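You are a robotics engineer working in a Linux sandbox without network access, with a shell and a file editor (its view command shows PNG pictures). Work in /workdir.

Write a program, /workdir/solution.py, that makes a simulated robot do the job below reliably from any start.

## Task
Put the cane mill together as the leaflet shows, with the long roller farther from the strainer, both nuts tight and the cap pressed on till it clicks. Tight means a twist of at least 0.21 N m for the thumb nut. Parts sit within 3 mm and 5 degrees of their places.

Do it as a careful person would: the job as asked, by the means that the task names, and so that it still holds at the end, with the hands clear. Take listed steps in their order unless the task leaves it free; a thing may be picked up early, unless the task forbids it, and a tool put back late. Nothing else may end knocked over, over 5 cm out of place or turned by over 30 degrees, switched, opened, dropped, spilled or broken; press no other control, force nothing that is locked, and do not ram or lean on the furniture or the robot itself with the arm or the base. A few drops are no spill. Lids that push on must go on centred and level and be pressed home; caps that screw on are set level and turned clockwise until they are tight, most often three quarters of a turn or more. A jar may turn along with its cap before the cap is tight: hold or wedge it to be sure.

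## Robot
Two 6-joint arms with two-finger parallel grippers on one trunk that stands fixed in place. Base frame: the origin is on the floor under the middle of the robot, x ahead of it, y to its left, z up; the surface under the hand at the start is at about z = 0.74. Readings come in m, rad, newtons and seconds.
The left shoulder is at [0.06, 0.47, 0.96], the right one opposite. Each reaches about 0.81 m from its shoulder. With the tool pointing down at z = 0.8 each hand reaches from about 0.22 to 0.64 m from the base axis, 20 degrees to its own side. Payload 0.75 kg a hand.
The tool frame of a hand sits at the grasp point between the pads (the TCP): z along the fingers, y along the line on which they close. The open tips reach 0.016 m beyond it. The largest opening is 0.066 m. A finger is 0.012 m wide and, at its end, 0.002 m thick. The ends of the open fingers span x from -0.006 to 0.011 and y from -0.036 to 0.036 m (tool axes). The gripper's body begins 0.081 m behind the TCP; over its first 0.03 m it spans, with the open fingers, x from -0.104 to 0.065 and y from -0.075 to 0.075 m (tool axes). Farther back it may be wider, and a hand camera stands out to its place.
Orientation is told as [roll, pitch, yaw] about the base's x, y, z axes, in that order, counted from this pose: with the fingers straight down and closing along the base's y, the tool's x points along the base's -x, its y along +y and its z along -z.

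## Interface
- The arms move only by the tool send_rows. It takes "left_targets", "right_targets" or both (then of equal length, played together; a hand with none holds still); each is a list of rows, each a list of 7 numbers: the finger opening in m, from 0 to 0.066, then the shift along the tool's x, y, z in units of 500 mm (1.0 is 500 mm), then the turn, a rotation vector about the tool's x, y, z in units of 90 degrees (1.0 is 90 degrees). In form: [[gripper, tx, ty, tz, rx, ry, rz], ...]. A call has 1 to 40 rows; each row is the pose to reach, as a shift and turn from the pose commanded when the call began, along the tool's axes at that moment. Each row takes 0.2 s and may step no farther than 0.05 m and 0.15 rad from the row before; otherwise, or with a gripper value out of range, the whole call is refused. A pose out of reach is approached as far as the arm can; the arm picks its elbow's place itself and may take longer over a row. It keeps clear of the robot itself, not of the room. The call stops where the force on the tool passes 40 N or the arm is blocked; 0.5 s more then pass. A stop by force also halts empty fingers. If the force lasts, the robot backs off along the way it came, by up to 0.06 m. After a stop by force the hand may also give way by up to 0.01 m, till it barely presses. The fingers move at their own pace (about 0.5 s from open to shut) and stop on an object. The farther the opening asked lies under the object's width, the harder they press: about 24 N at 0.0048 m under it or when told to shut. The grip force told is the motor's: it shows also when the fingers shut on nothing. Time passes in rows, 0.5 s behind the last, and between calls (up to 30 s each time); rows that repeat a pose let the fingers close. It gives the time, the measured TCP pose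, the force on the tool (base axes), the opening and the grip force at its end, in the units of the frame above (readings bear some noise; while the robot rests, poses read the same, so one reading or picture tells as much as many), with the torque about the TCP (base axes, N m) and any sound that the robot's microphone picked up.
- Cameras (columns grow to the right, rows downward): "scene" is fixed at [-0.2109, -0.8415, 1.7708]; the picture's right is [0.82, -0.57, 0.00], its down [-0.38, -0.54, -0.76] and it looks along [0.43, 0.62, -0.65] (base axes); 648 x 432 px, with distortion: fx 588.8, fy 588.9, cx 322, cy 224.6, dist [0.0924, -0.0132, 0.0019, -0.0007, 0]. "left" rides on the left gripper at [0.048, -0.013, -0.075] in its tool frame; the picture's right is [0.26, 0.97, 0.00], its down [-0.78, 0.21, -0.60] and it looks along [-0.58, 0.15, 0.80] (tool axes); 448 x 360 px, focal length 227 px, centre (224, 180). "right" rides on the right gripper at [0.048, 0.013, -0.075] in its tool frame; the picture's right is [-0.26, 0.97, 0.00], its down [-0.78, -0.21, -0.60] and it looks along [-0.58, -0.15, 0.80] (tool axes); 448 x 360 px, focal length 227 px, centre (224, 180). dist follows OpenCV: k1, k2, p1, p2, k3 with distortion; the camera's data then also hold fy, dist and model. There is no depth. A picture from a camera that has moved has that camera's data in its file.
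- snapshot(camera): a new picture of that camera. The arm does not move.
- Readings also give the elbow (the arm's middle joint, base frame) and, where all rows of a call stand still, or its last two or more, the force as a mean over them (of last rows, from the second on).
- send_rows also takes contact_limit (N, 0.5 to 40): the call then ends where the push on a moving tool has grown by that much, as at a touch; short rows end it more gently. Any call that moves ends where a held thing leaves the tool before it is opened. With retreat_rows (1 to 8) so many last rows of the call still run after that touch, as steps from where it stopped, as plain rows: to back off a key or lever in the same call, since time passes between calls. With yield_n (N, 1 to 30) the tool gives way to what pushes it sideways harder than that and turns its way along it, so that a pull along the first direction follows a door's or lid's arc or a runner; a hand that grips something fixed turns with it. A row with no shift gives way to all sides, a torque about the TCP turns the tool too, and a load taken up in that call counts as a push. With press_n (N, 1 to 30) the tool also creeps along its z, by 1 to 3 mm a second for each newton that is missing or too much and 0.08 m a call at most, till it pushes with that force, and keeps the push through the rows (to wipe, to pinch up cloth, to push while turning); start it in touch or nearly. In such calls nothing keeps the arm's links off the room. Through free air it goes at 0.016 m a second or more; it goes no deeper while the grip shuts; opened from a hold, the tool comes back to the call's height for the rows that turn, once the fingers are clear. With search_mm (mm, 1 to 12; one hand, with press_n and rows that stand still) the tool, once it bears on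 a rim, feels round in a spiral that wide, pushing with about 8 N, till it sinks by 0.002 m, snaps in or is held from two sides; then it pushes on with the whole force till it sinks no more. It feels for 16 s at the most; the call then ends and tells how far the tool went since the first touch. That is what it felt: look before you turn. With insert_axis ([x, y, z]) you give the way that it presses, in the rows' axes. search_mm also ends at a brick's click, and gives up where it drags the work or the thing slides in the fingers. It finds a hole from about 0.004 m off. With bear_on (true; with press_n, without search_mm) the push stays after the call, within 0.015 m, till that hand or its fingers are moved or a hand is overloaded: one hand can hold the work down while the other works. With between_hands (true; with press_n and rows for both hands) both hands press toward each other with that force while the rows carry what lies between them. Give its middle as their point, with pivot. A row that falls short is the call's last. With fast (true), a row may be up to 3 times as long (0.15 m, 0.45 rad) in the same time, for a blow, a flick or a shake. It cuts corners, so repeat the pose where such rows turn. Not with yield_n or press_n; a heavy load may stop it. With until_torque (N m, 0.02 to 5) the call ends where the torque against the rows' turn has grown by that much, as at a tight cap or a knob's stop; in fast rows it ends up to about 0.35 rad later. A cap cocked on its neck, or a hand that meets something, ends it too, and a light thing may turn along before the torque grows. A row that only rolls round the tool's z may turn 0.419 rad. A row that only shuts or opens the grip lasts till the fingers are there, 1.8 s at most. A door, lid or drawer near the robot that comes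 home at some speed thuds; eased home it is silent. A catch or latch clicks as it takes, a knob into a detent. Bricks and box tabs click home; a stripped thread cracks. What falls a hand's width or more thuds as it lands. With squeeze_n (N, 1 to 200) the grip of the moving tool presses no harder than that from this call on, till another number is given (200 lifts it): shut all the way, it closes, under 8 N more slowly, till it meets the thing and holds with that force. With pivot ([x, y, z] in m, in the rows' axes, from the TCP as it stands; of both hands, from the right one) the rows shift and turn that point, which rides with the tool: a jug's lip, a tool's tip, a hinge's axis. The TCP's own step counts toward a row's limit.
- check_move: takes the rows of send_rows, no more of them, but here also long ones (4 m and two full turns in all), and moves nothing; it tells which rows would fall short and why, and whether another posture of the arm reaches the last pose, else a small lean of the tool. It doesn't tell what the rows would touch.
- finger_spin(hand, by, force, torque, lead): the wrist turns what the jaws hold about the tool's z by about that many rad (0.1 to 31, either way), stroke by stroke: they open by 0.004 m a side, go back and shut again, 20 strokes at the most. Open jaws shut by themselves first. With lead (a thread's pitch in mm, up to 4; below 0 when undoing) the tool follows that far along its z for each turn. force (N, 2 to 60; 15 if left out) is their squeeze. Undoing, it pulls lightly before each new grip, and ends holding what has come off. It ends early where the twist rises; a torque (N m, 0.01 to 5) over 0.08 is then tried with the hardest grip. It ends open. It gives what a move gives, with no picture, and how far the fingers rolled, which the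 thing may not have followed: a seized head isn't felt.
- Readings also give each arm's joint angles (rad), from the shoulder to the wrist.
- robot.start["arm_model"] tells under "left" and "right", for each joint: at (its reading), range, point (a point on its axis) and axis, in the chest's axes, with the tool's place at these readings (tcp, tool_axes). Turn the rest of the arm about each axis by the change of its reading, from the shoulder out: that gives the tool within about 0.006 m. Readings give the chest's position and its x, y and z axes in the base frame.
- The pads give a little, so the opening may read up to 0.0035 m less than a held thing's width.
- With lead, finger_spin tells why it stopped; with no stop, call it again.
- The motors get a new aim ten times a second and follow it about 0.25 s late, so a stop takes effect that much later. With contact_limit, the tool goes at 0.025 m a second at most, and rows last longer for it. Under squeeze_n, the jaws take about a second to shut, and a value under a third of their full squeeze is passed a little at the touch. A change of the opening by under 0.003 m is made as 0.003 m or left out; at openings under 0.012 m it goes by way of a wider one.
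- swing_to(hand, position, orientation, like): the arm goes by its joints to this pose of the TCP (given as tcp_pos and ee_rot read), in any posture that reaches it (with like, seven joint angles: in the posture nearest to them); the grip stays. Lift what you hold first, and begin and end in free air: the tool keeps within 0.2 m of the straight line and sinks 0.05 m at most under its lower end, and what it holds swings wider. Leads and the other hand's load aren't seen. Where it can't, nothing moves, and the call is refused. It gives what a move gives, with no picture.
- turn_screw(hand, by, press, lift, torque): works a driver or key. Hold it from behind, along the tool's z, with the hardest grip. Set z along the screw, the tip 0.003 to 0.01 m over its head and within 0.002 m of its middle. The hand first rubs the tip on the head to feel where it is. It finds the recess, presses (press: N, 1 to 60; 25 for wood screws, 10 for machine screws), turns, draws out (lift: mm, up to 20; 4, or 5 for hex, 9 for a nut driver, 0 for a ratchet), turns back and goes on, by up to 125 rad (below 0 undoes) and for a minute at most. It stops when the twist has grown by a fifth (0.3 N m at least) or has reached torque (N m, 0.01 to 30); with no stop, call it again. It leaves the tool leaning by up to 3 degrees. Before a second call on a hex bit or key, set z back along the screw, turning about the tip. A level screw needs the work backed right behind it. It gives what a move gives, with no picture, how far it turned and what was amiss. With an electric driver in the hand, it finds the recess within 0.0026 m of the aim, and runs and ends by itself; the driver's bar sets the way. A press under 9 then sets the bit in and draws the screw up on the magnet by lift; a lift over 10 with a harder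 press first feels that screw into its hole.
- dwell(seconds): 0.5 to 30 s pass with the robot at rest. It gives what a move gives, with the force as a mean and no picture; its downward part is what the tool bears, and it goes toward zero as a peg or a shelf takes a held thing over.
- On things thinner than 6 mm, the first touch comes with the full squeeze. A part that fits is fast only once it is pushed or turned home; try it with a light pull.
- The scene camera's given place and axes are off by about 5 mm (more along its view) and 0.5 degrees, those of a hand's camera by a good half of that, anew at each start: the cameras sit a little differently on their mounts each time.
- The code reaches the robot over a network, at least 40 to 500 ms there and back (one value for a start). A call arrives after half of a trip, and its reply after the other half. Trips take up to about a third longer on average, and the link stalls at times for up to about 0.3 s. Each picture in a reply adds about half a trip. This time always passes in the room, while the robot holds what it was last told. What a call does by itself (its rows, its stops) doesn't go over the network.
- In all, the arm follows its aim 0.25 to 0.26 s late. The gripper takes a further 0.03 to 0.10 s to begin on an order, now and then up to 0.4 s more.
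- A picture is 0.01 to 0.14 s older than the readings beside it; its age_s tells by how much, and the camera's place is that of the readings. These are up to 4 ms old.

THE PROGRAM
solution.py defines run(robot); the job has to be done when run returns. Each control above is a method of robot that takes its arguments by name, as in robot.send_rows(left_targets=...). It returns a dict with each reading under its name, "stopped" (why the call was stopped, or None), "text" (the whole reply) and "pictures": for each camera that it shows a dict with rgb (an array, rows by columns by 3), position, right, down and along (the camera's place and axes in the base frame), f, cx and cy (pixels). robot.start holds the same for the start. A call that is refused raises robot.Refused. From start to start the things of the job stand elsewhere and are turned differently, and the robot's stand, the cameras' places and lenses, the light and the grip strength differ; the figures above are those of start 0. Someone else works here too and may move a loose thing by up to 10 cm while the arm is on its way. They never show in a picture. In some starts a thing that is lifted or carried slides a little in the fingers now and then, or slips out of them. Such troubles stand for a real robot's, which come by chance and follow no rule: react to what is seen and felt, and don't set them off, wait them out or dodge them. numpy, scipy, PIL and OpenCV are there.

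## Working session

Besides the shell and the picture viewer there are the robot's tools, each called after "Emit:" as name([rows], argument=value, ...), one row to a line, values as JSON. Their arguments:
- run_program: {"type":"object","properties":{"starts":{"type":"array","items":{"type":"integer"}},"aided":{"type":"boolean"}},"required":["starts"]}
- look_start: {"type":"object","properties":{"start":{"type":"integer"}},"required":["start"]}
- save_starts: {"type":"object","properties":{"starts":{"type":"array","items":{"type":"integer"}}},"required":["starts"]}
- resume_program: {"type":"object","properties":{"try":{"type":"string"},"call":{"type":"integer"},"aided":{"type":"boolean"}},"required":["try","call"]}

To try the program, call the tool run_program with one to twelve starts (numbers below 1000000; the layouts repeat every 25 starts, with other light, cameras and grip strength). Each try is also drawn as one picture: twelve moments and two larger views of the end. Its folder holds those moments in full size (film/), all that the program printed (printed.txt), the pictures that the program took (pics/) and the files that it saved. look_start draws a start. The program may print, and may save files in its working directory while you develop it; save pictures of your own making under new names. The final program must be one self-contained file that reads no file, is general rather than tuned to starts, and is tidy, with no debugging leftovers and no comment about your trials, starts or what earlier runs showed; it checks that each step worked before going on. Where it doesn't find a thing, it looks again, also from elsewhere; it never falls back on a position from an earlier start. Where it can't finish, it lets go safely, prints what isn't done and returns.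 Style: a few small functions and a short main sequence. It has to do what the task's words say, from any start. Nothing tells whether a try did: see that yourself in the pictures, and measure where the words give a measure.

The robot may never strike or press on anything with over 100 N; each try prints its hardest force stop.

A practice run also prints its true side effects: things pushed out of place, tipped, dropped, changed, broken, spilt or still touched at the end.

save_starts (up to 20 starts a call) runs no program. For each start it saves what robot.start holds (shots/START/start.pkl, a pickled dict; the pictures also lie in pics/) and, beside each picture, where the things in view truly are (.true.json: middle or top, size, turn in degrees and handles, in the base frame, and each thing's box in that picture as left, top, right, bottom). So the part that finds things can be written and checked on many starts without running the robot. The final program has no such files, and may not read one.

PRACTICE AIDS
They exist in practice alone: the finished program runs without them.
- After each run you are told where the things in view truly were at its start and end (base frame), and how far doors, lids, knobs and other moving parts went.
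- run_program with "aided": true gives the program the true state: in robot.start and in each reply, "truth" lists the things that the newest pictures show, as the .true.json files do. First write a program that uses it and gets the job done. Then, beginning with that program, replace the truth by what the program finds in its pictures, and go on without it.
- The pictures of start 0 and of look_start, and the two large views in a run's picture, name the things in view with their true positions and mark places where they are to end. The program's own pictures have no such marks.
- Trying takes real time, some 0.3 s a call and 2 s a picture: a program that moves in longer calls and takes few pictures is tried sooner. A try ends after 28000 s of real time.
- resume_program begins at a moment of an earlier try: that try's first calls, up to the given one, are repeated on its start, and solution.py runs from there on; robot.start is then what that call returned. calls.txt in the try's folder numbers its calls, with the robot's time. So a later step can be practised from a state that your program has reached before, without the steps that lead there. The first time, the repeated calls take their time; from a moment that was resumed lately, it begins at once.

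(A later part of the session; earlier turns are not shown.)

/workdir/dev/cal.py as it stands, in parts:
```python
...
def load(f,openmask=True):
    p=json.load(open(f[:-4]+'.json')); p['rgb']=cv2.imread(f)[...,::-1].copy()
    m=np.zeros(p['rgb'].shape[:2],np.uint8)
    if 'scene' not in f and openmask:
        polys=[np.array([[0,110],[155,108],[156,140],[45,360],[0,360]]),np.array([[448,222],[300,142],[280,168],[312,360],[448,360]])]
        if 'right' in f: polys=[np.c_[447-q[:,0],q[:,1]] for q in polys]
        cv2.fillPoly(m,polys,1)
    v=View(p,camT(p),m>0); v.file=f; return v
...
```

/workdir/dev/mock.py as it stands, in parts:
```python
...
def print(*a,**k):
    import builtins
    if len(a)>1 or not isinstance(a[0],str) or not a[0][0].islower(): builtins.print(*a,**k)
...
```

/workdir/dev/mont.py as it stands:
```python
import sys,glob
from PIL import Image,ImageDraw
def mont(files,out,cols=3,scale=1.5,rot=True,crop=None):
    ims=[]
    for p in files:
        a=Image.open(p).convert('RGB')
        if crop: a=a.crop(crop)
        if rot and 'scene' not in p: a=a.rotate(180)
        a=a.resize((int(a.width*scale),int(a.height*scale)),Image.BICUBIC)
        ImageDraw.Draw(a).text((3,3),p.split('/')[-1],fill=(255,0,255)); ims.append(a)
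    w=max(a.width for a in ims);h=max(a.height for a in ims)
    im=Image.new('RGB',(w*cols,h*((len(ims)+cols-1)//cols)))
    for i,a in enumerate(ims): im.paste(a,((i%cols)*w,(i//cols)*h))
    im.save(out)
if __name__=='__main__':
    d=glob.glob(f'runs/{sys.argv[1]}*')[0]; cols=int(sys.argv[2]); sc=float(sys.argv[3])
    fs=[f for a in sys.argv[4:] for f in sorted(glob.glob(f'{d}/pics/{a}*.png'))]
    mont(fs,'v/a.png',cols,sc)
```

View /workdir/v/a.png

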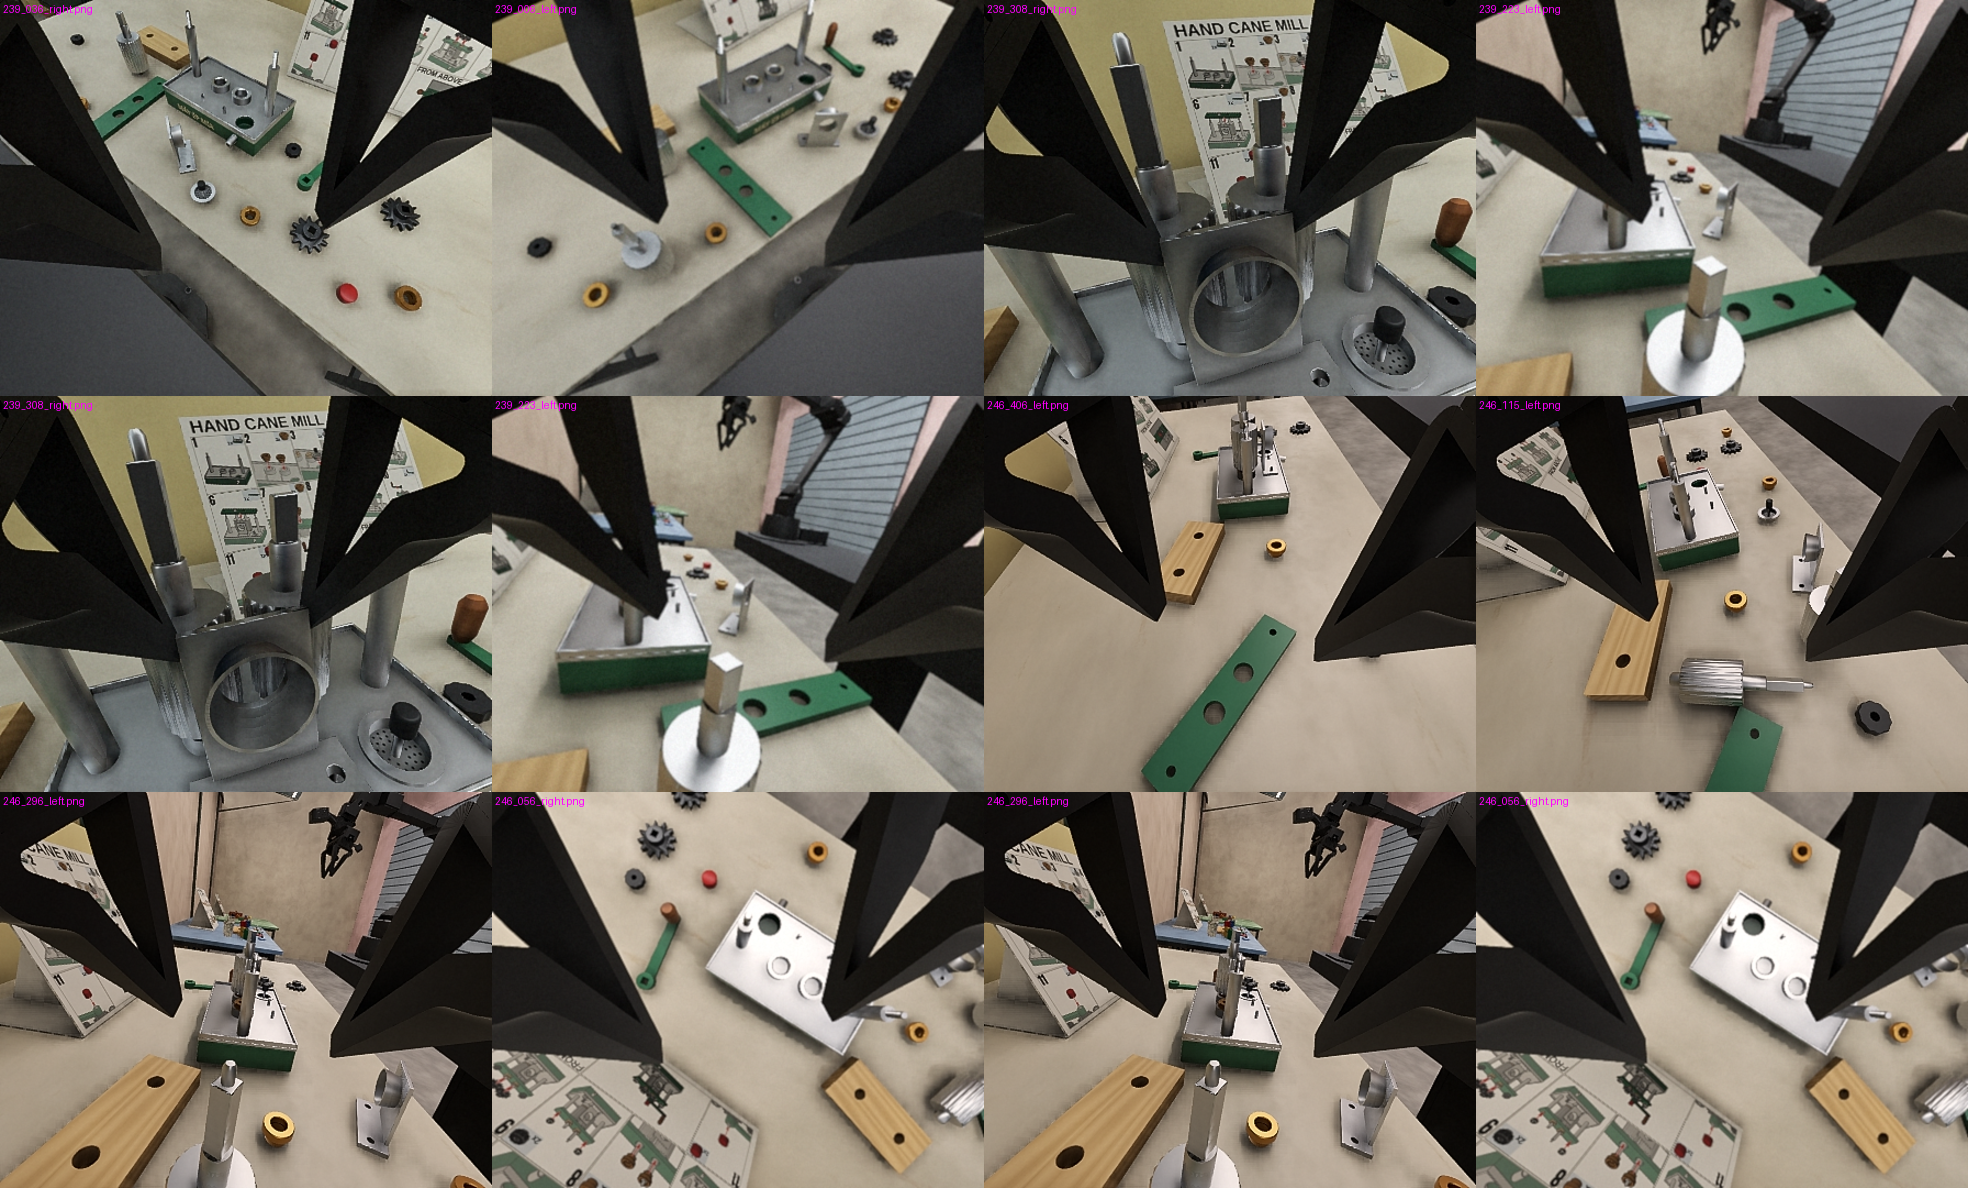

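```bash
cd /workdir; python - <<'E'
import glob,os,json,sys
import numpy as np
from PIL import Image
sys.path.insert(0,'dev')
from mont import mont
for s,y in ((239,0),(246,-0.05)):
  fs=sorted(glob.glob(f'runs/053_start{s}/pics/*.png'),key=lambda f:int(os.path.basename(f).split('_')[0]))
  fs=[f for f in fs if json.load(open(f[:-4]+'.json'))['position'][2]>0.92]
  late=fs[int(len(fs)*0.55):]
  pick=[late[int(round(i))] for i in np.linspace(0,len(late)-1,20)]
  mont(pick,f'/workdir/v/late{s}.png',5,0.9)
E
```

```text
(no output)
```

View /workdir/v/late239.png

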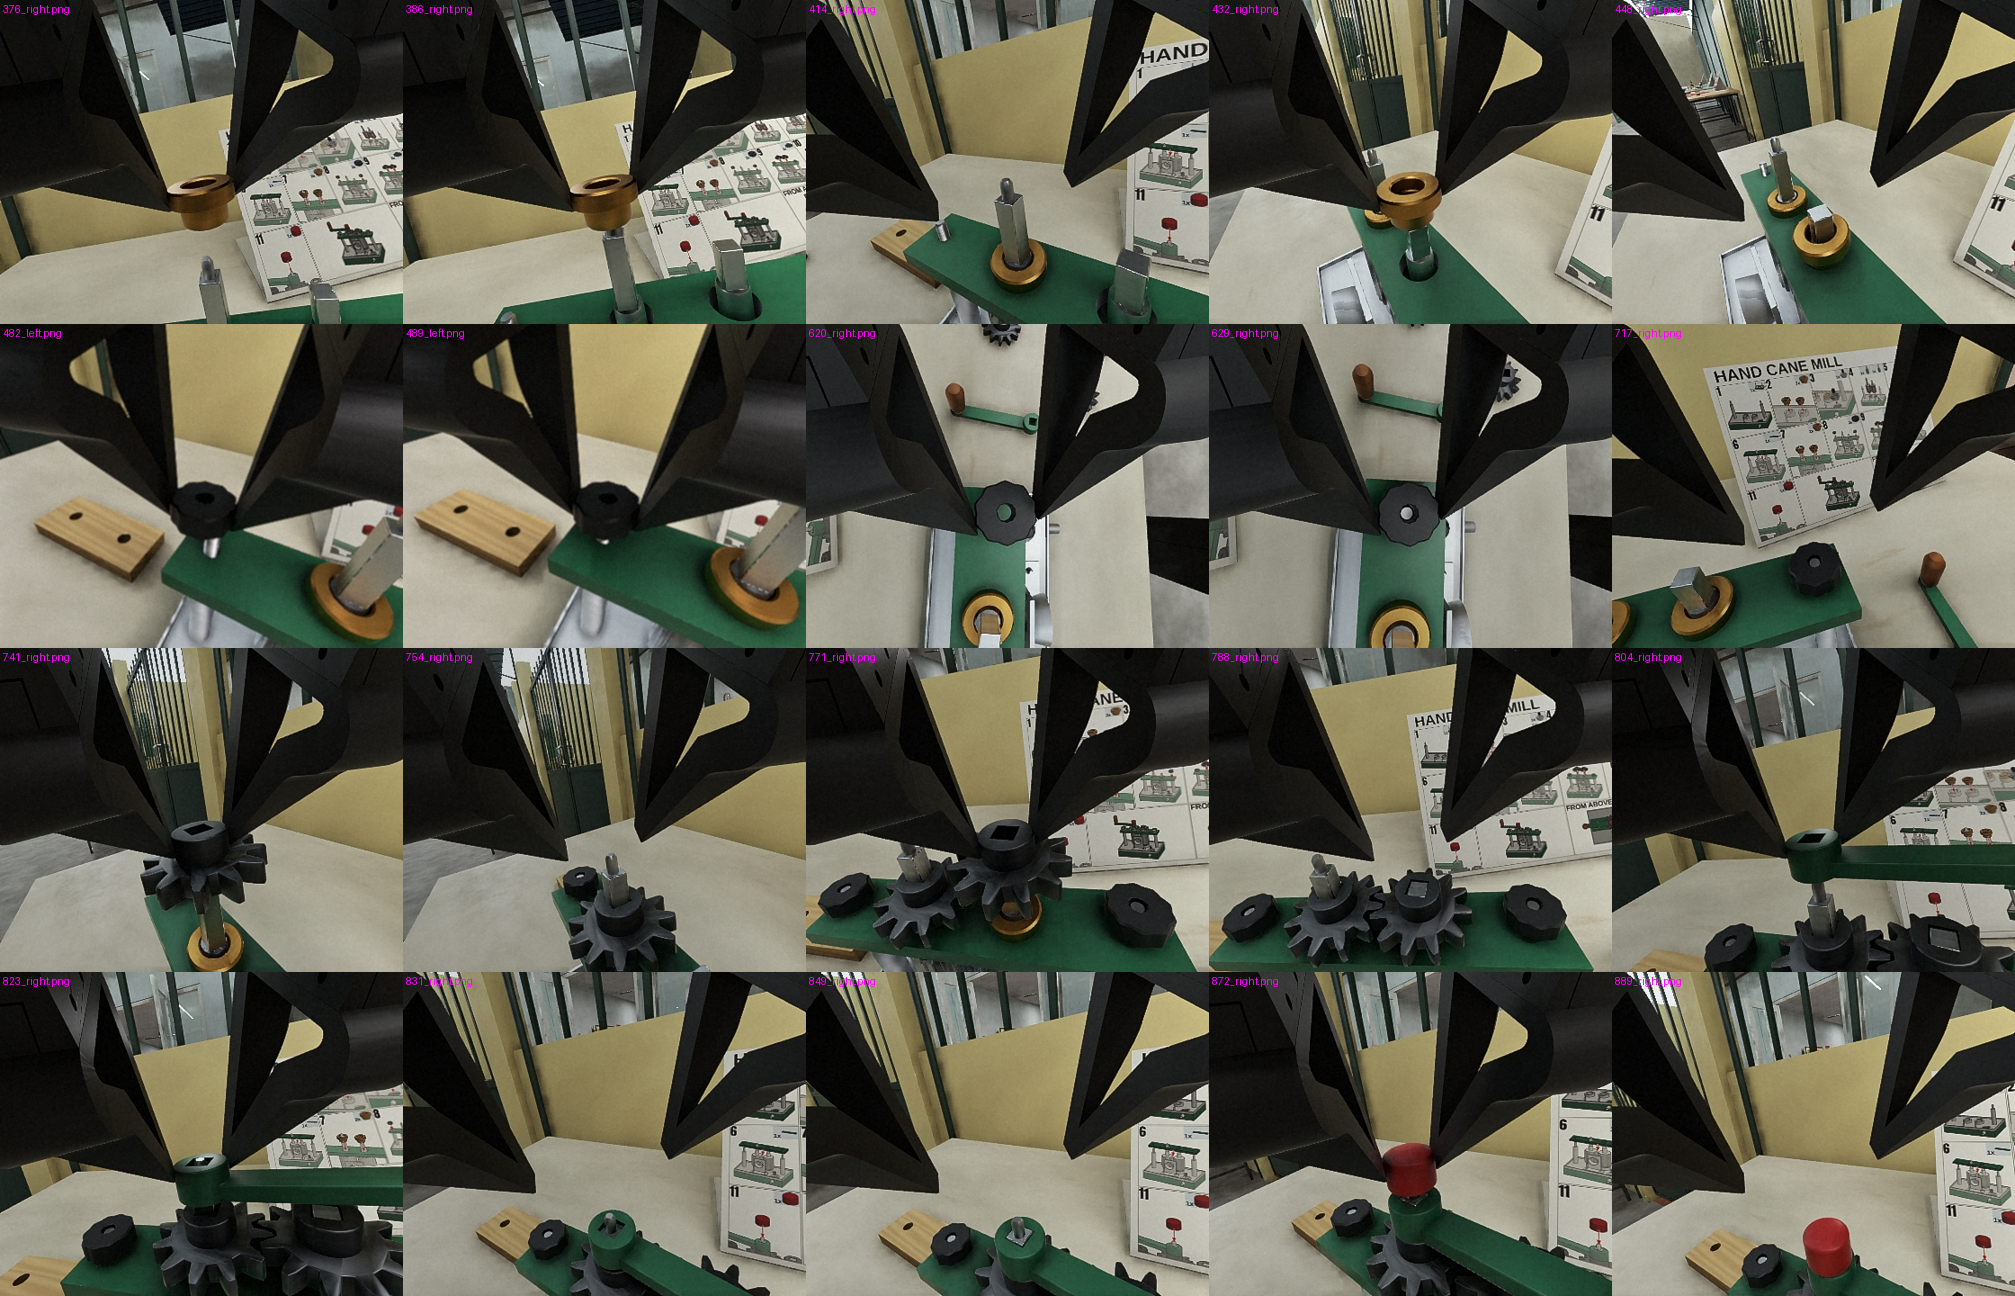

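View /workdir/v/late246.png

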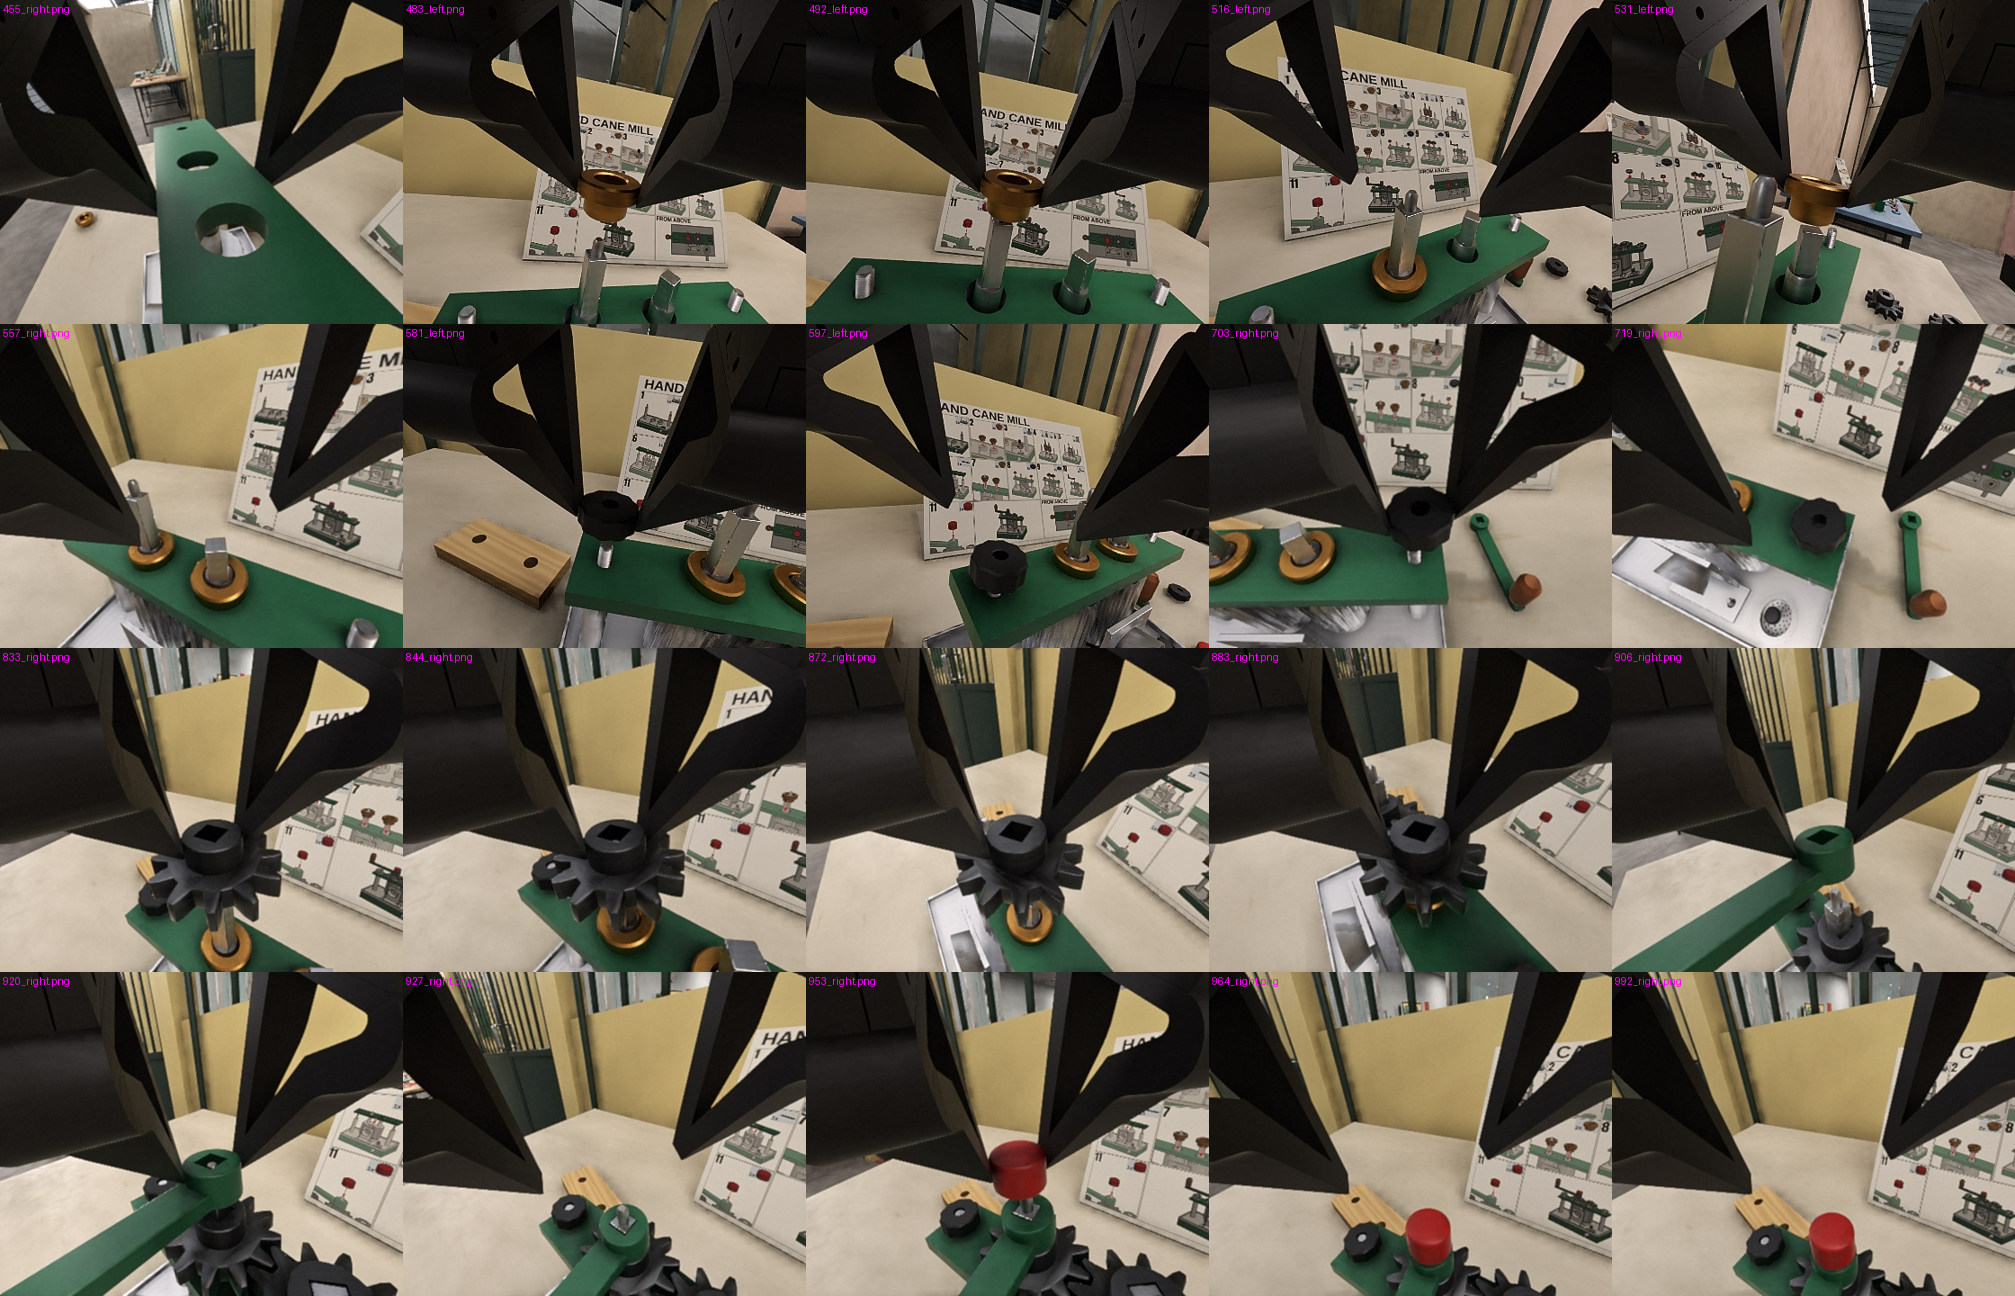

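```bash
cd /workdir; python - <<'E'
import glob,os,json,sys
import numpy as np
sys.path.insert(0,'dev')
from mont import mont
fs=sorted(glob.glob('runs/053_start243/pics/*.png'),key=lambda f:int(os.path.basename(f).split('_')[0]))
low=[f for f in fs if int(os.path.basename(f).split('_')[0])>250 and json.load(open(f[:-4]+'.json'))['position'][2]<0.99]
print(len(low))
mont([low[int(round(i))] for i in np.linspace(0,len(low)-1,min(20,len(low)))],'/workdir/v/a.png',5,0.9)
E
cmp solution.py dev/final_052.py && cmp solution.py runs/053_start247/solution.py && echo unchanged
```

```text
39
unchanged
```

View /workdir/v/a.png

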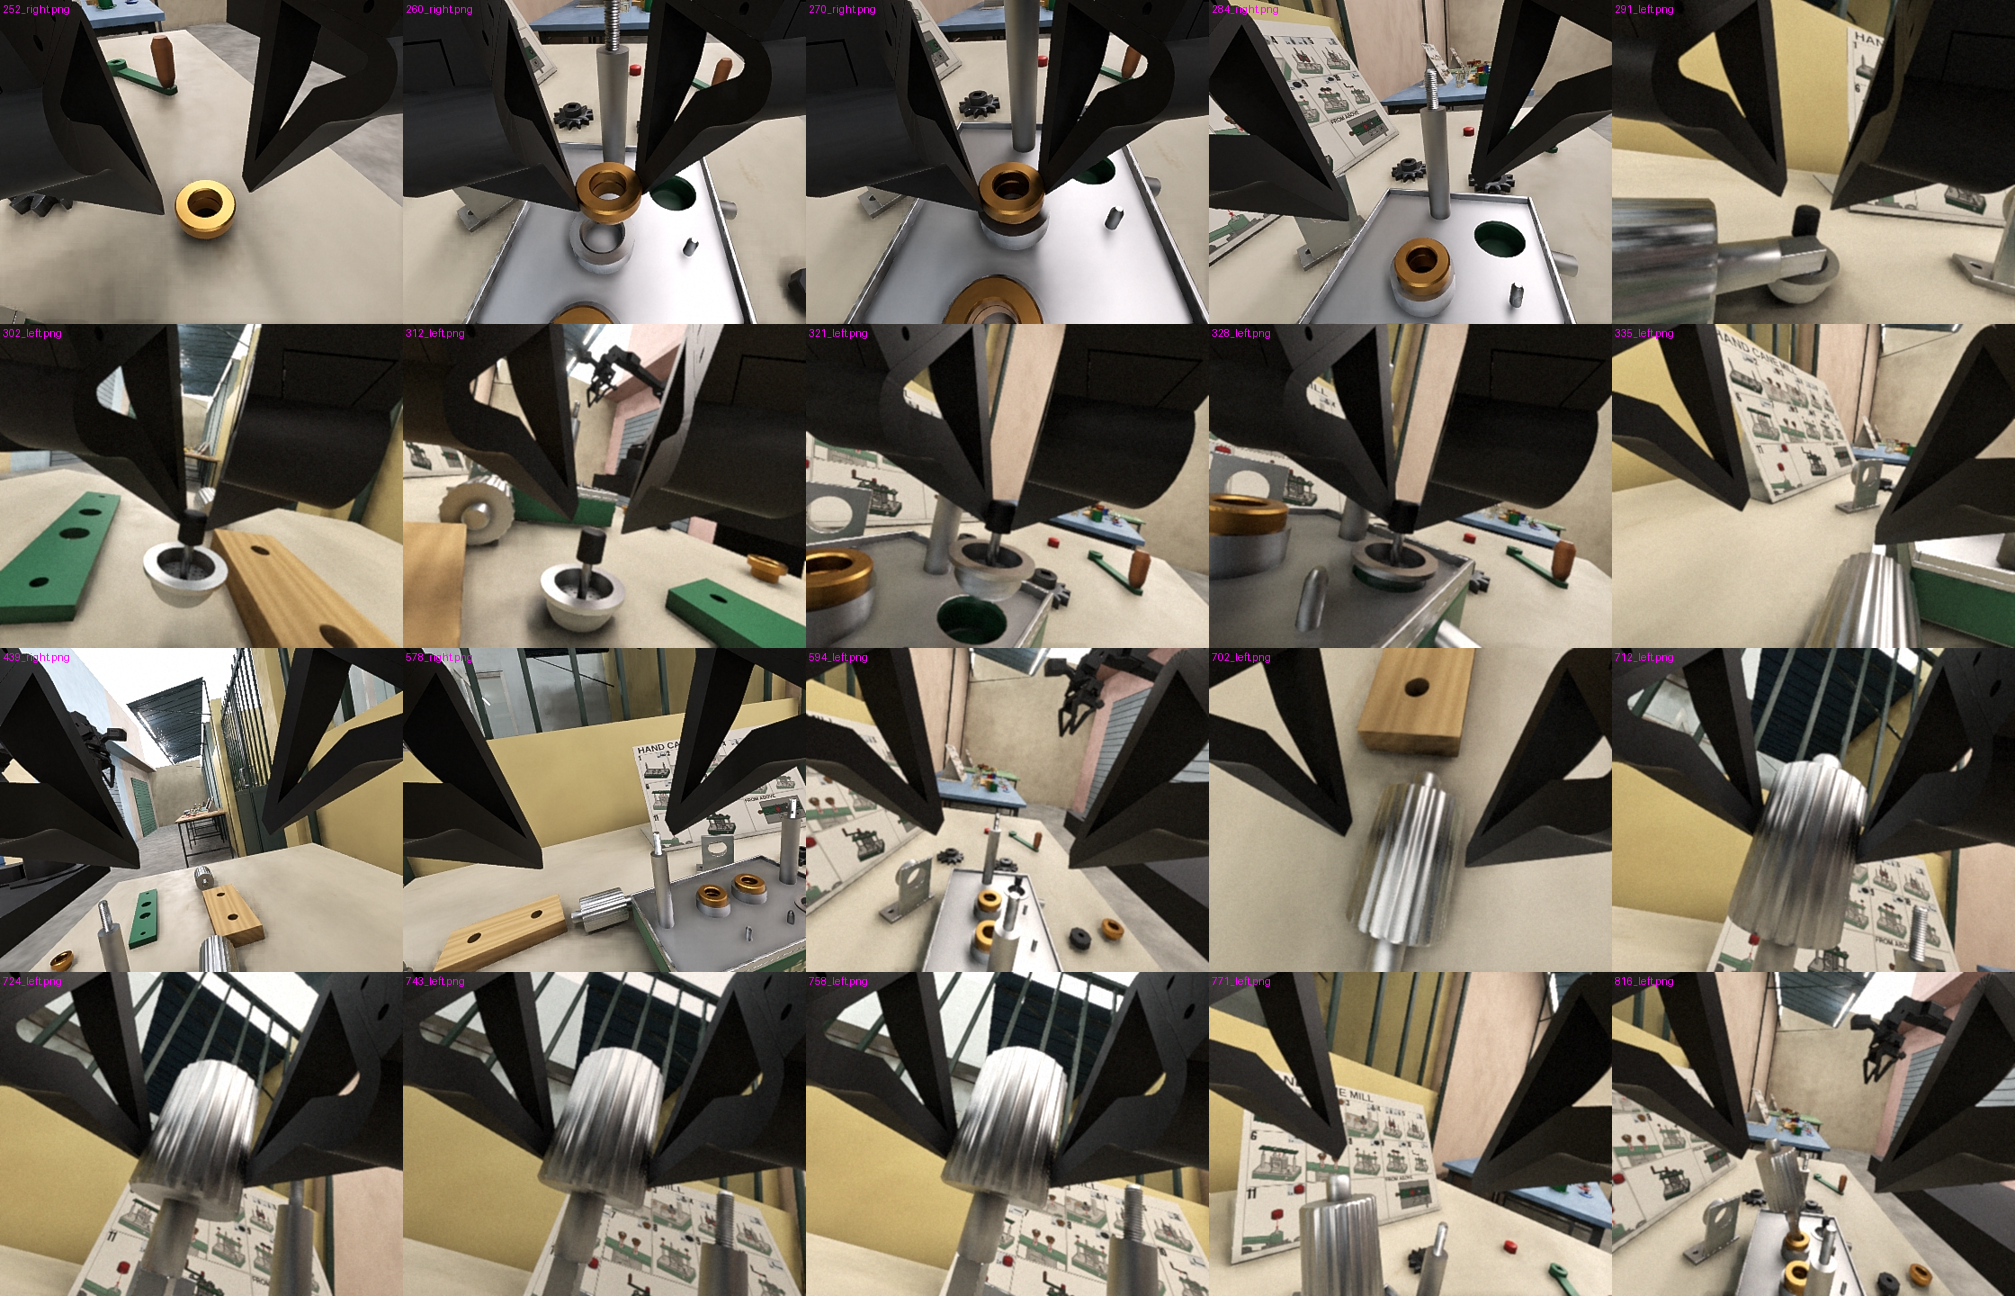

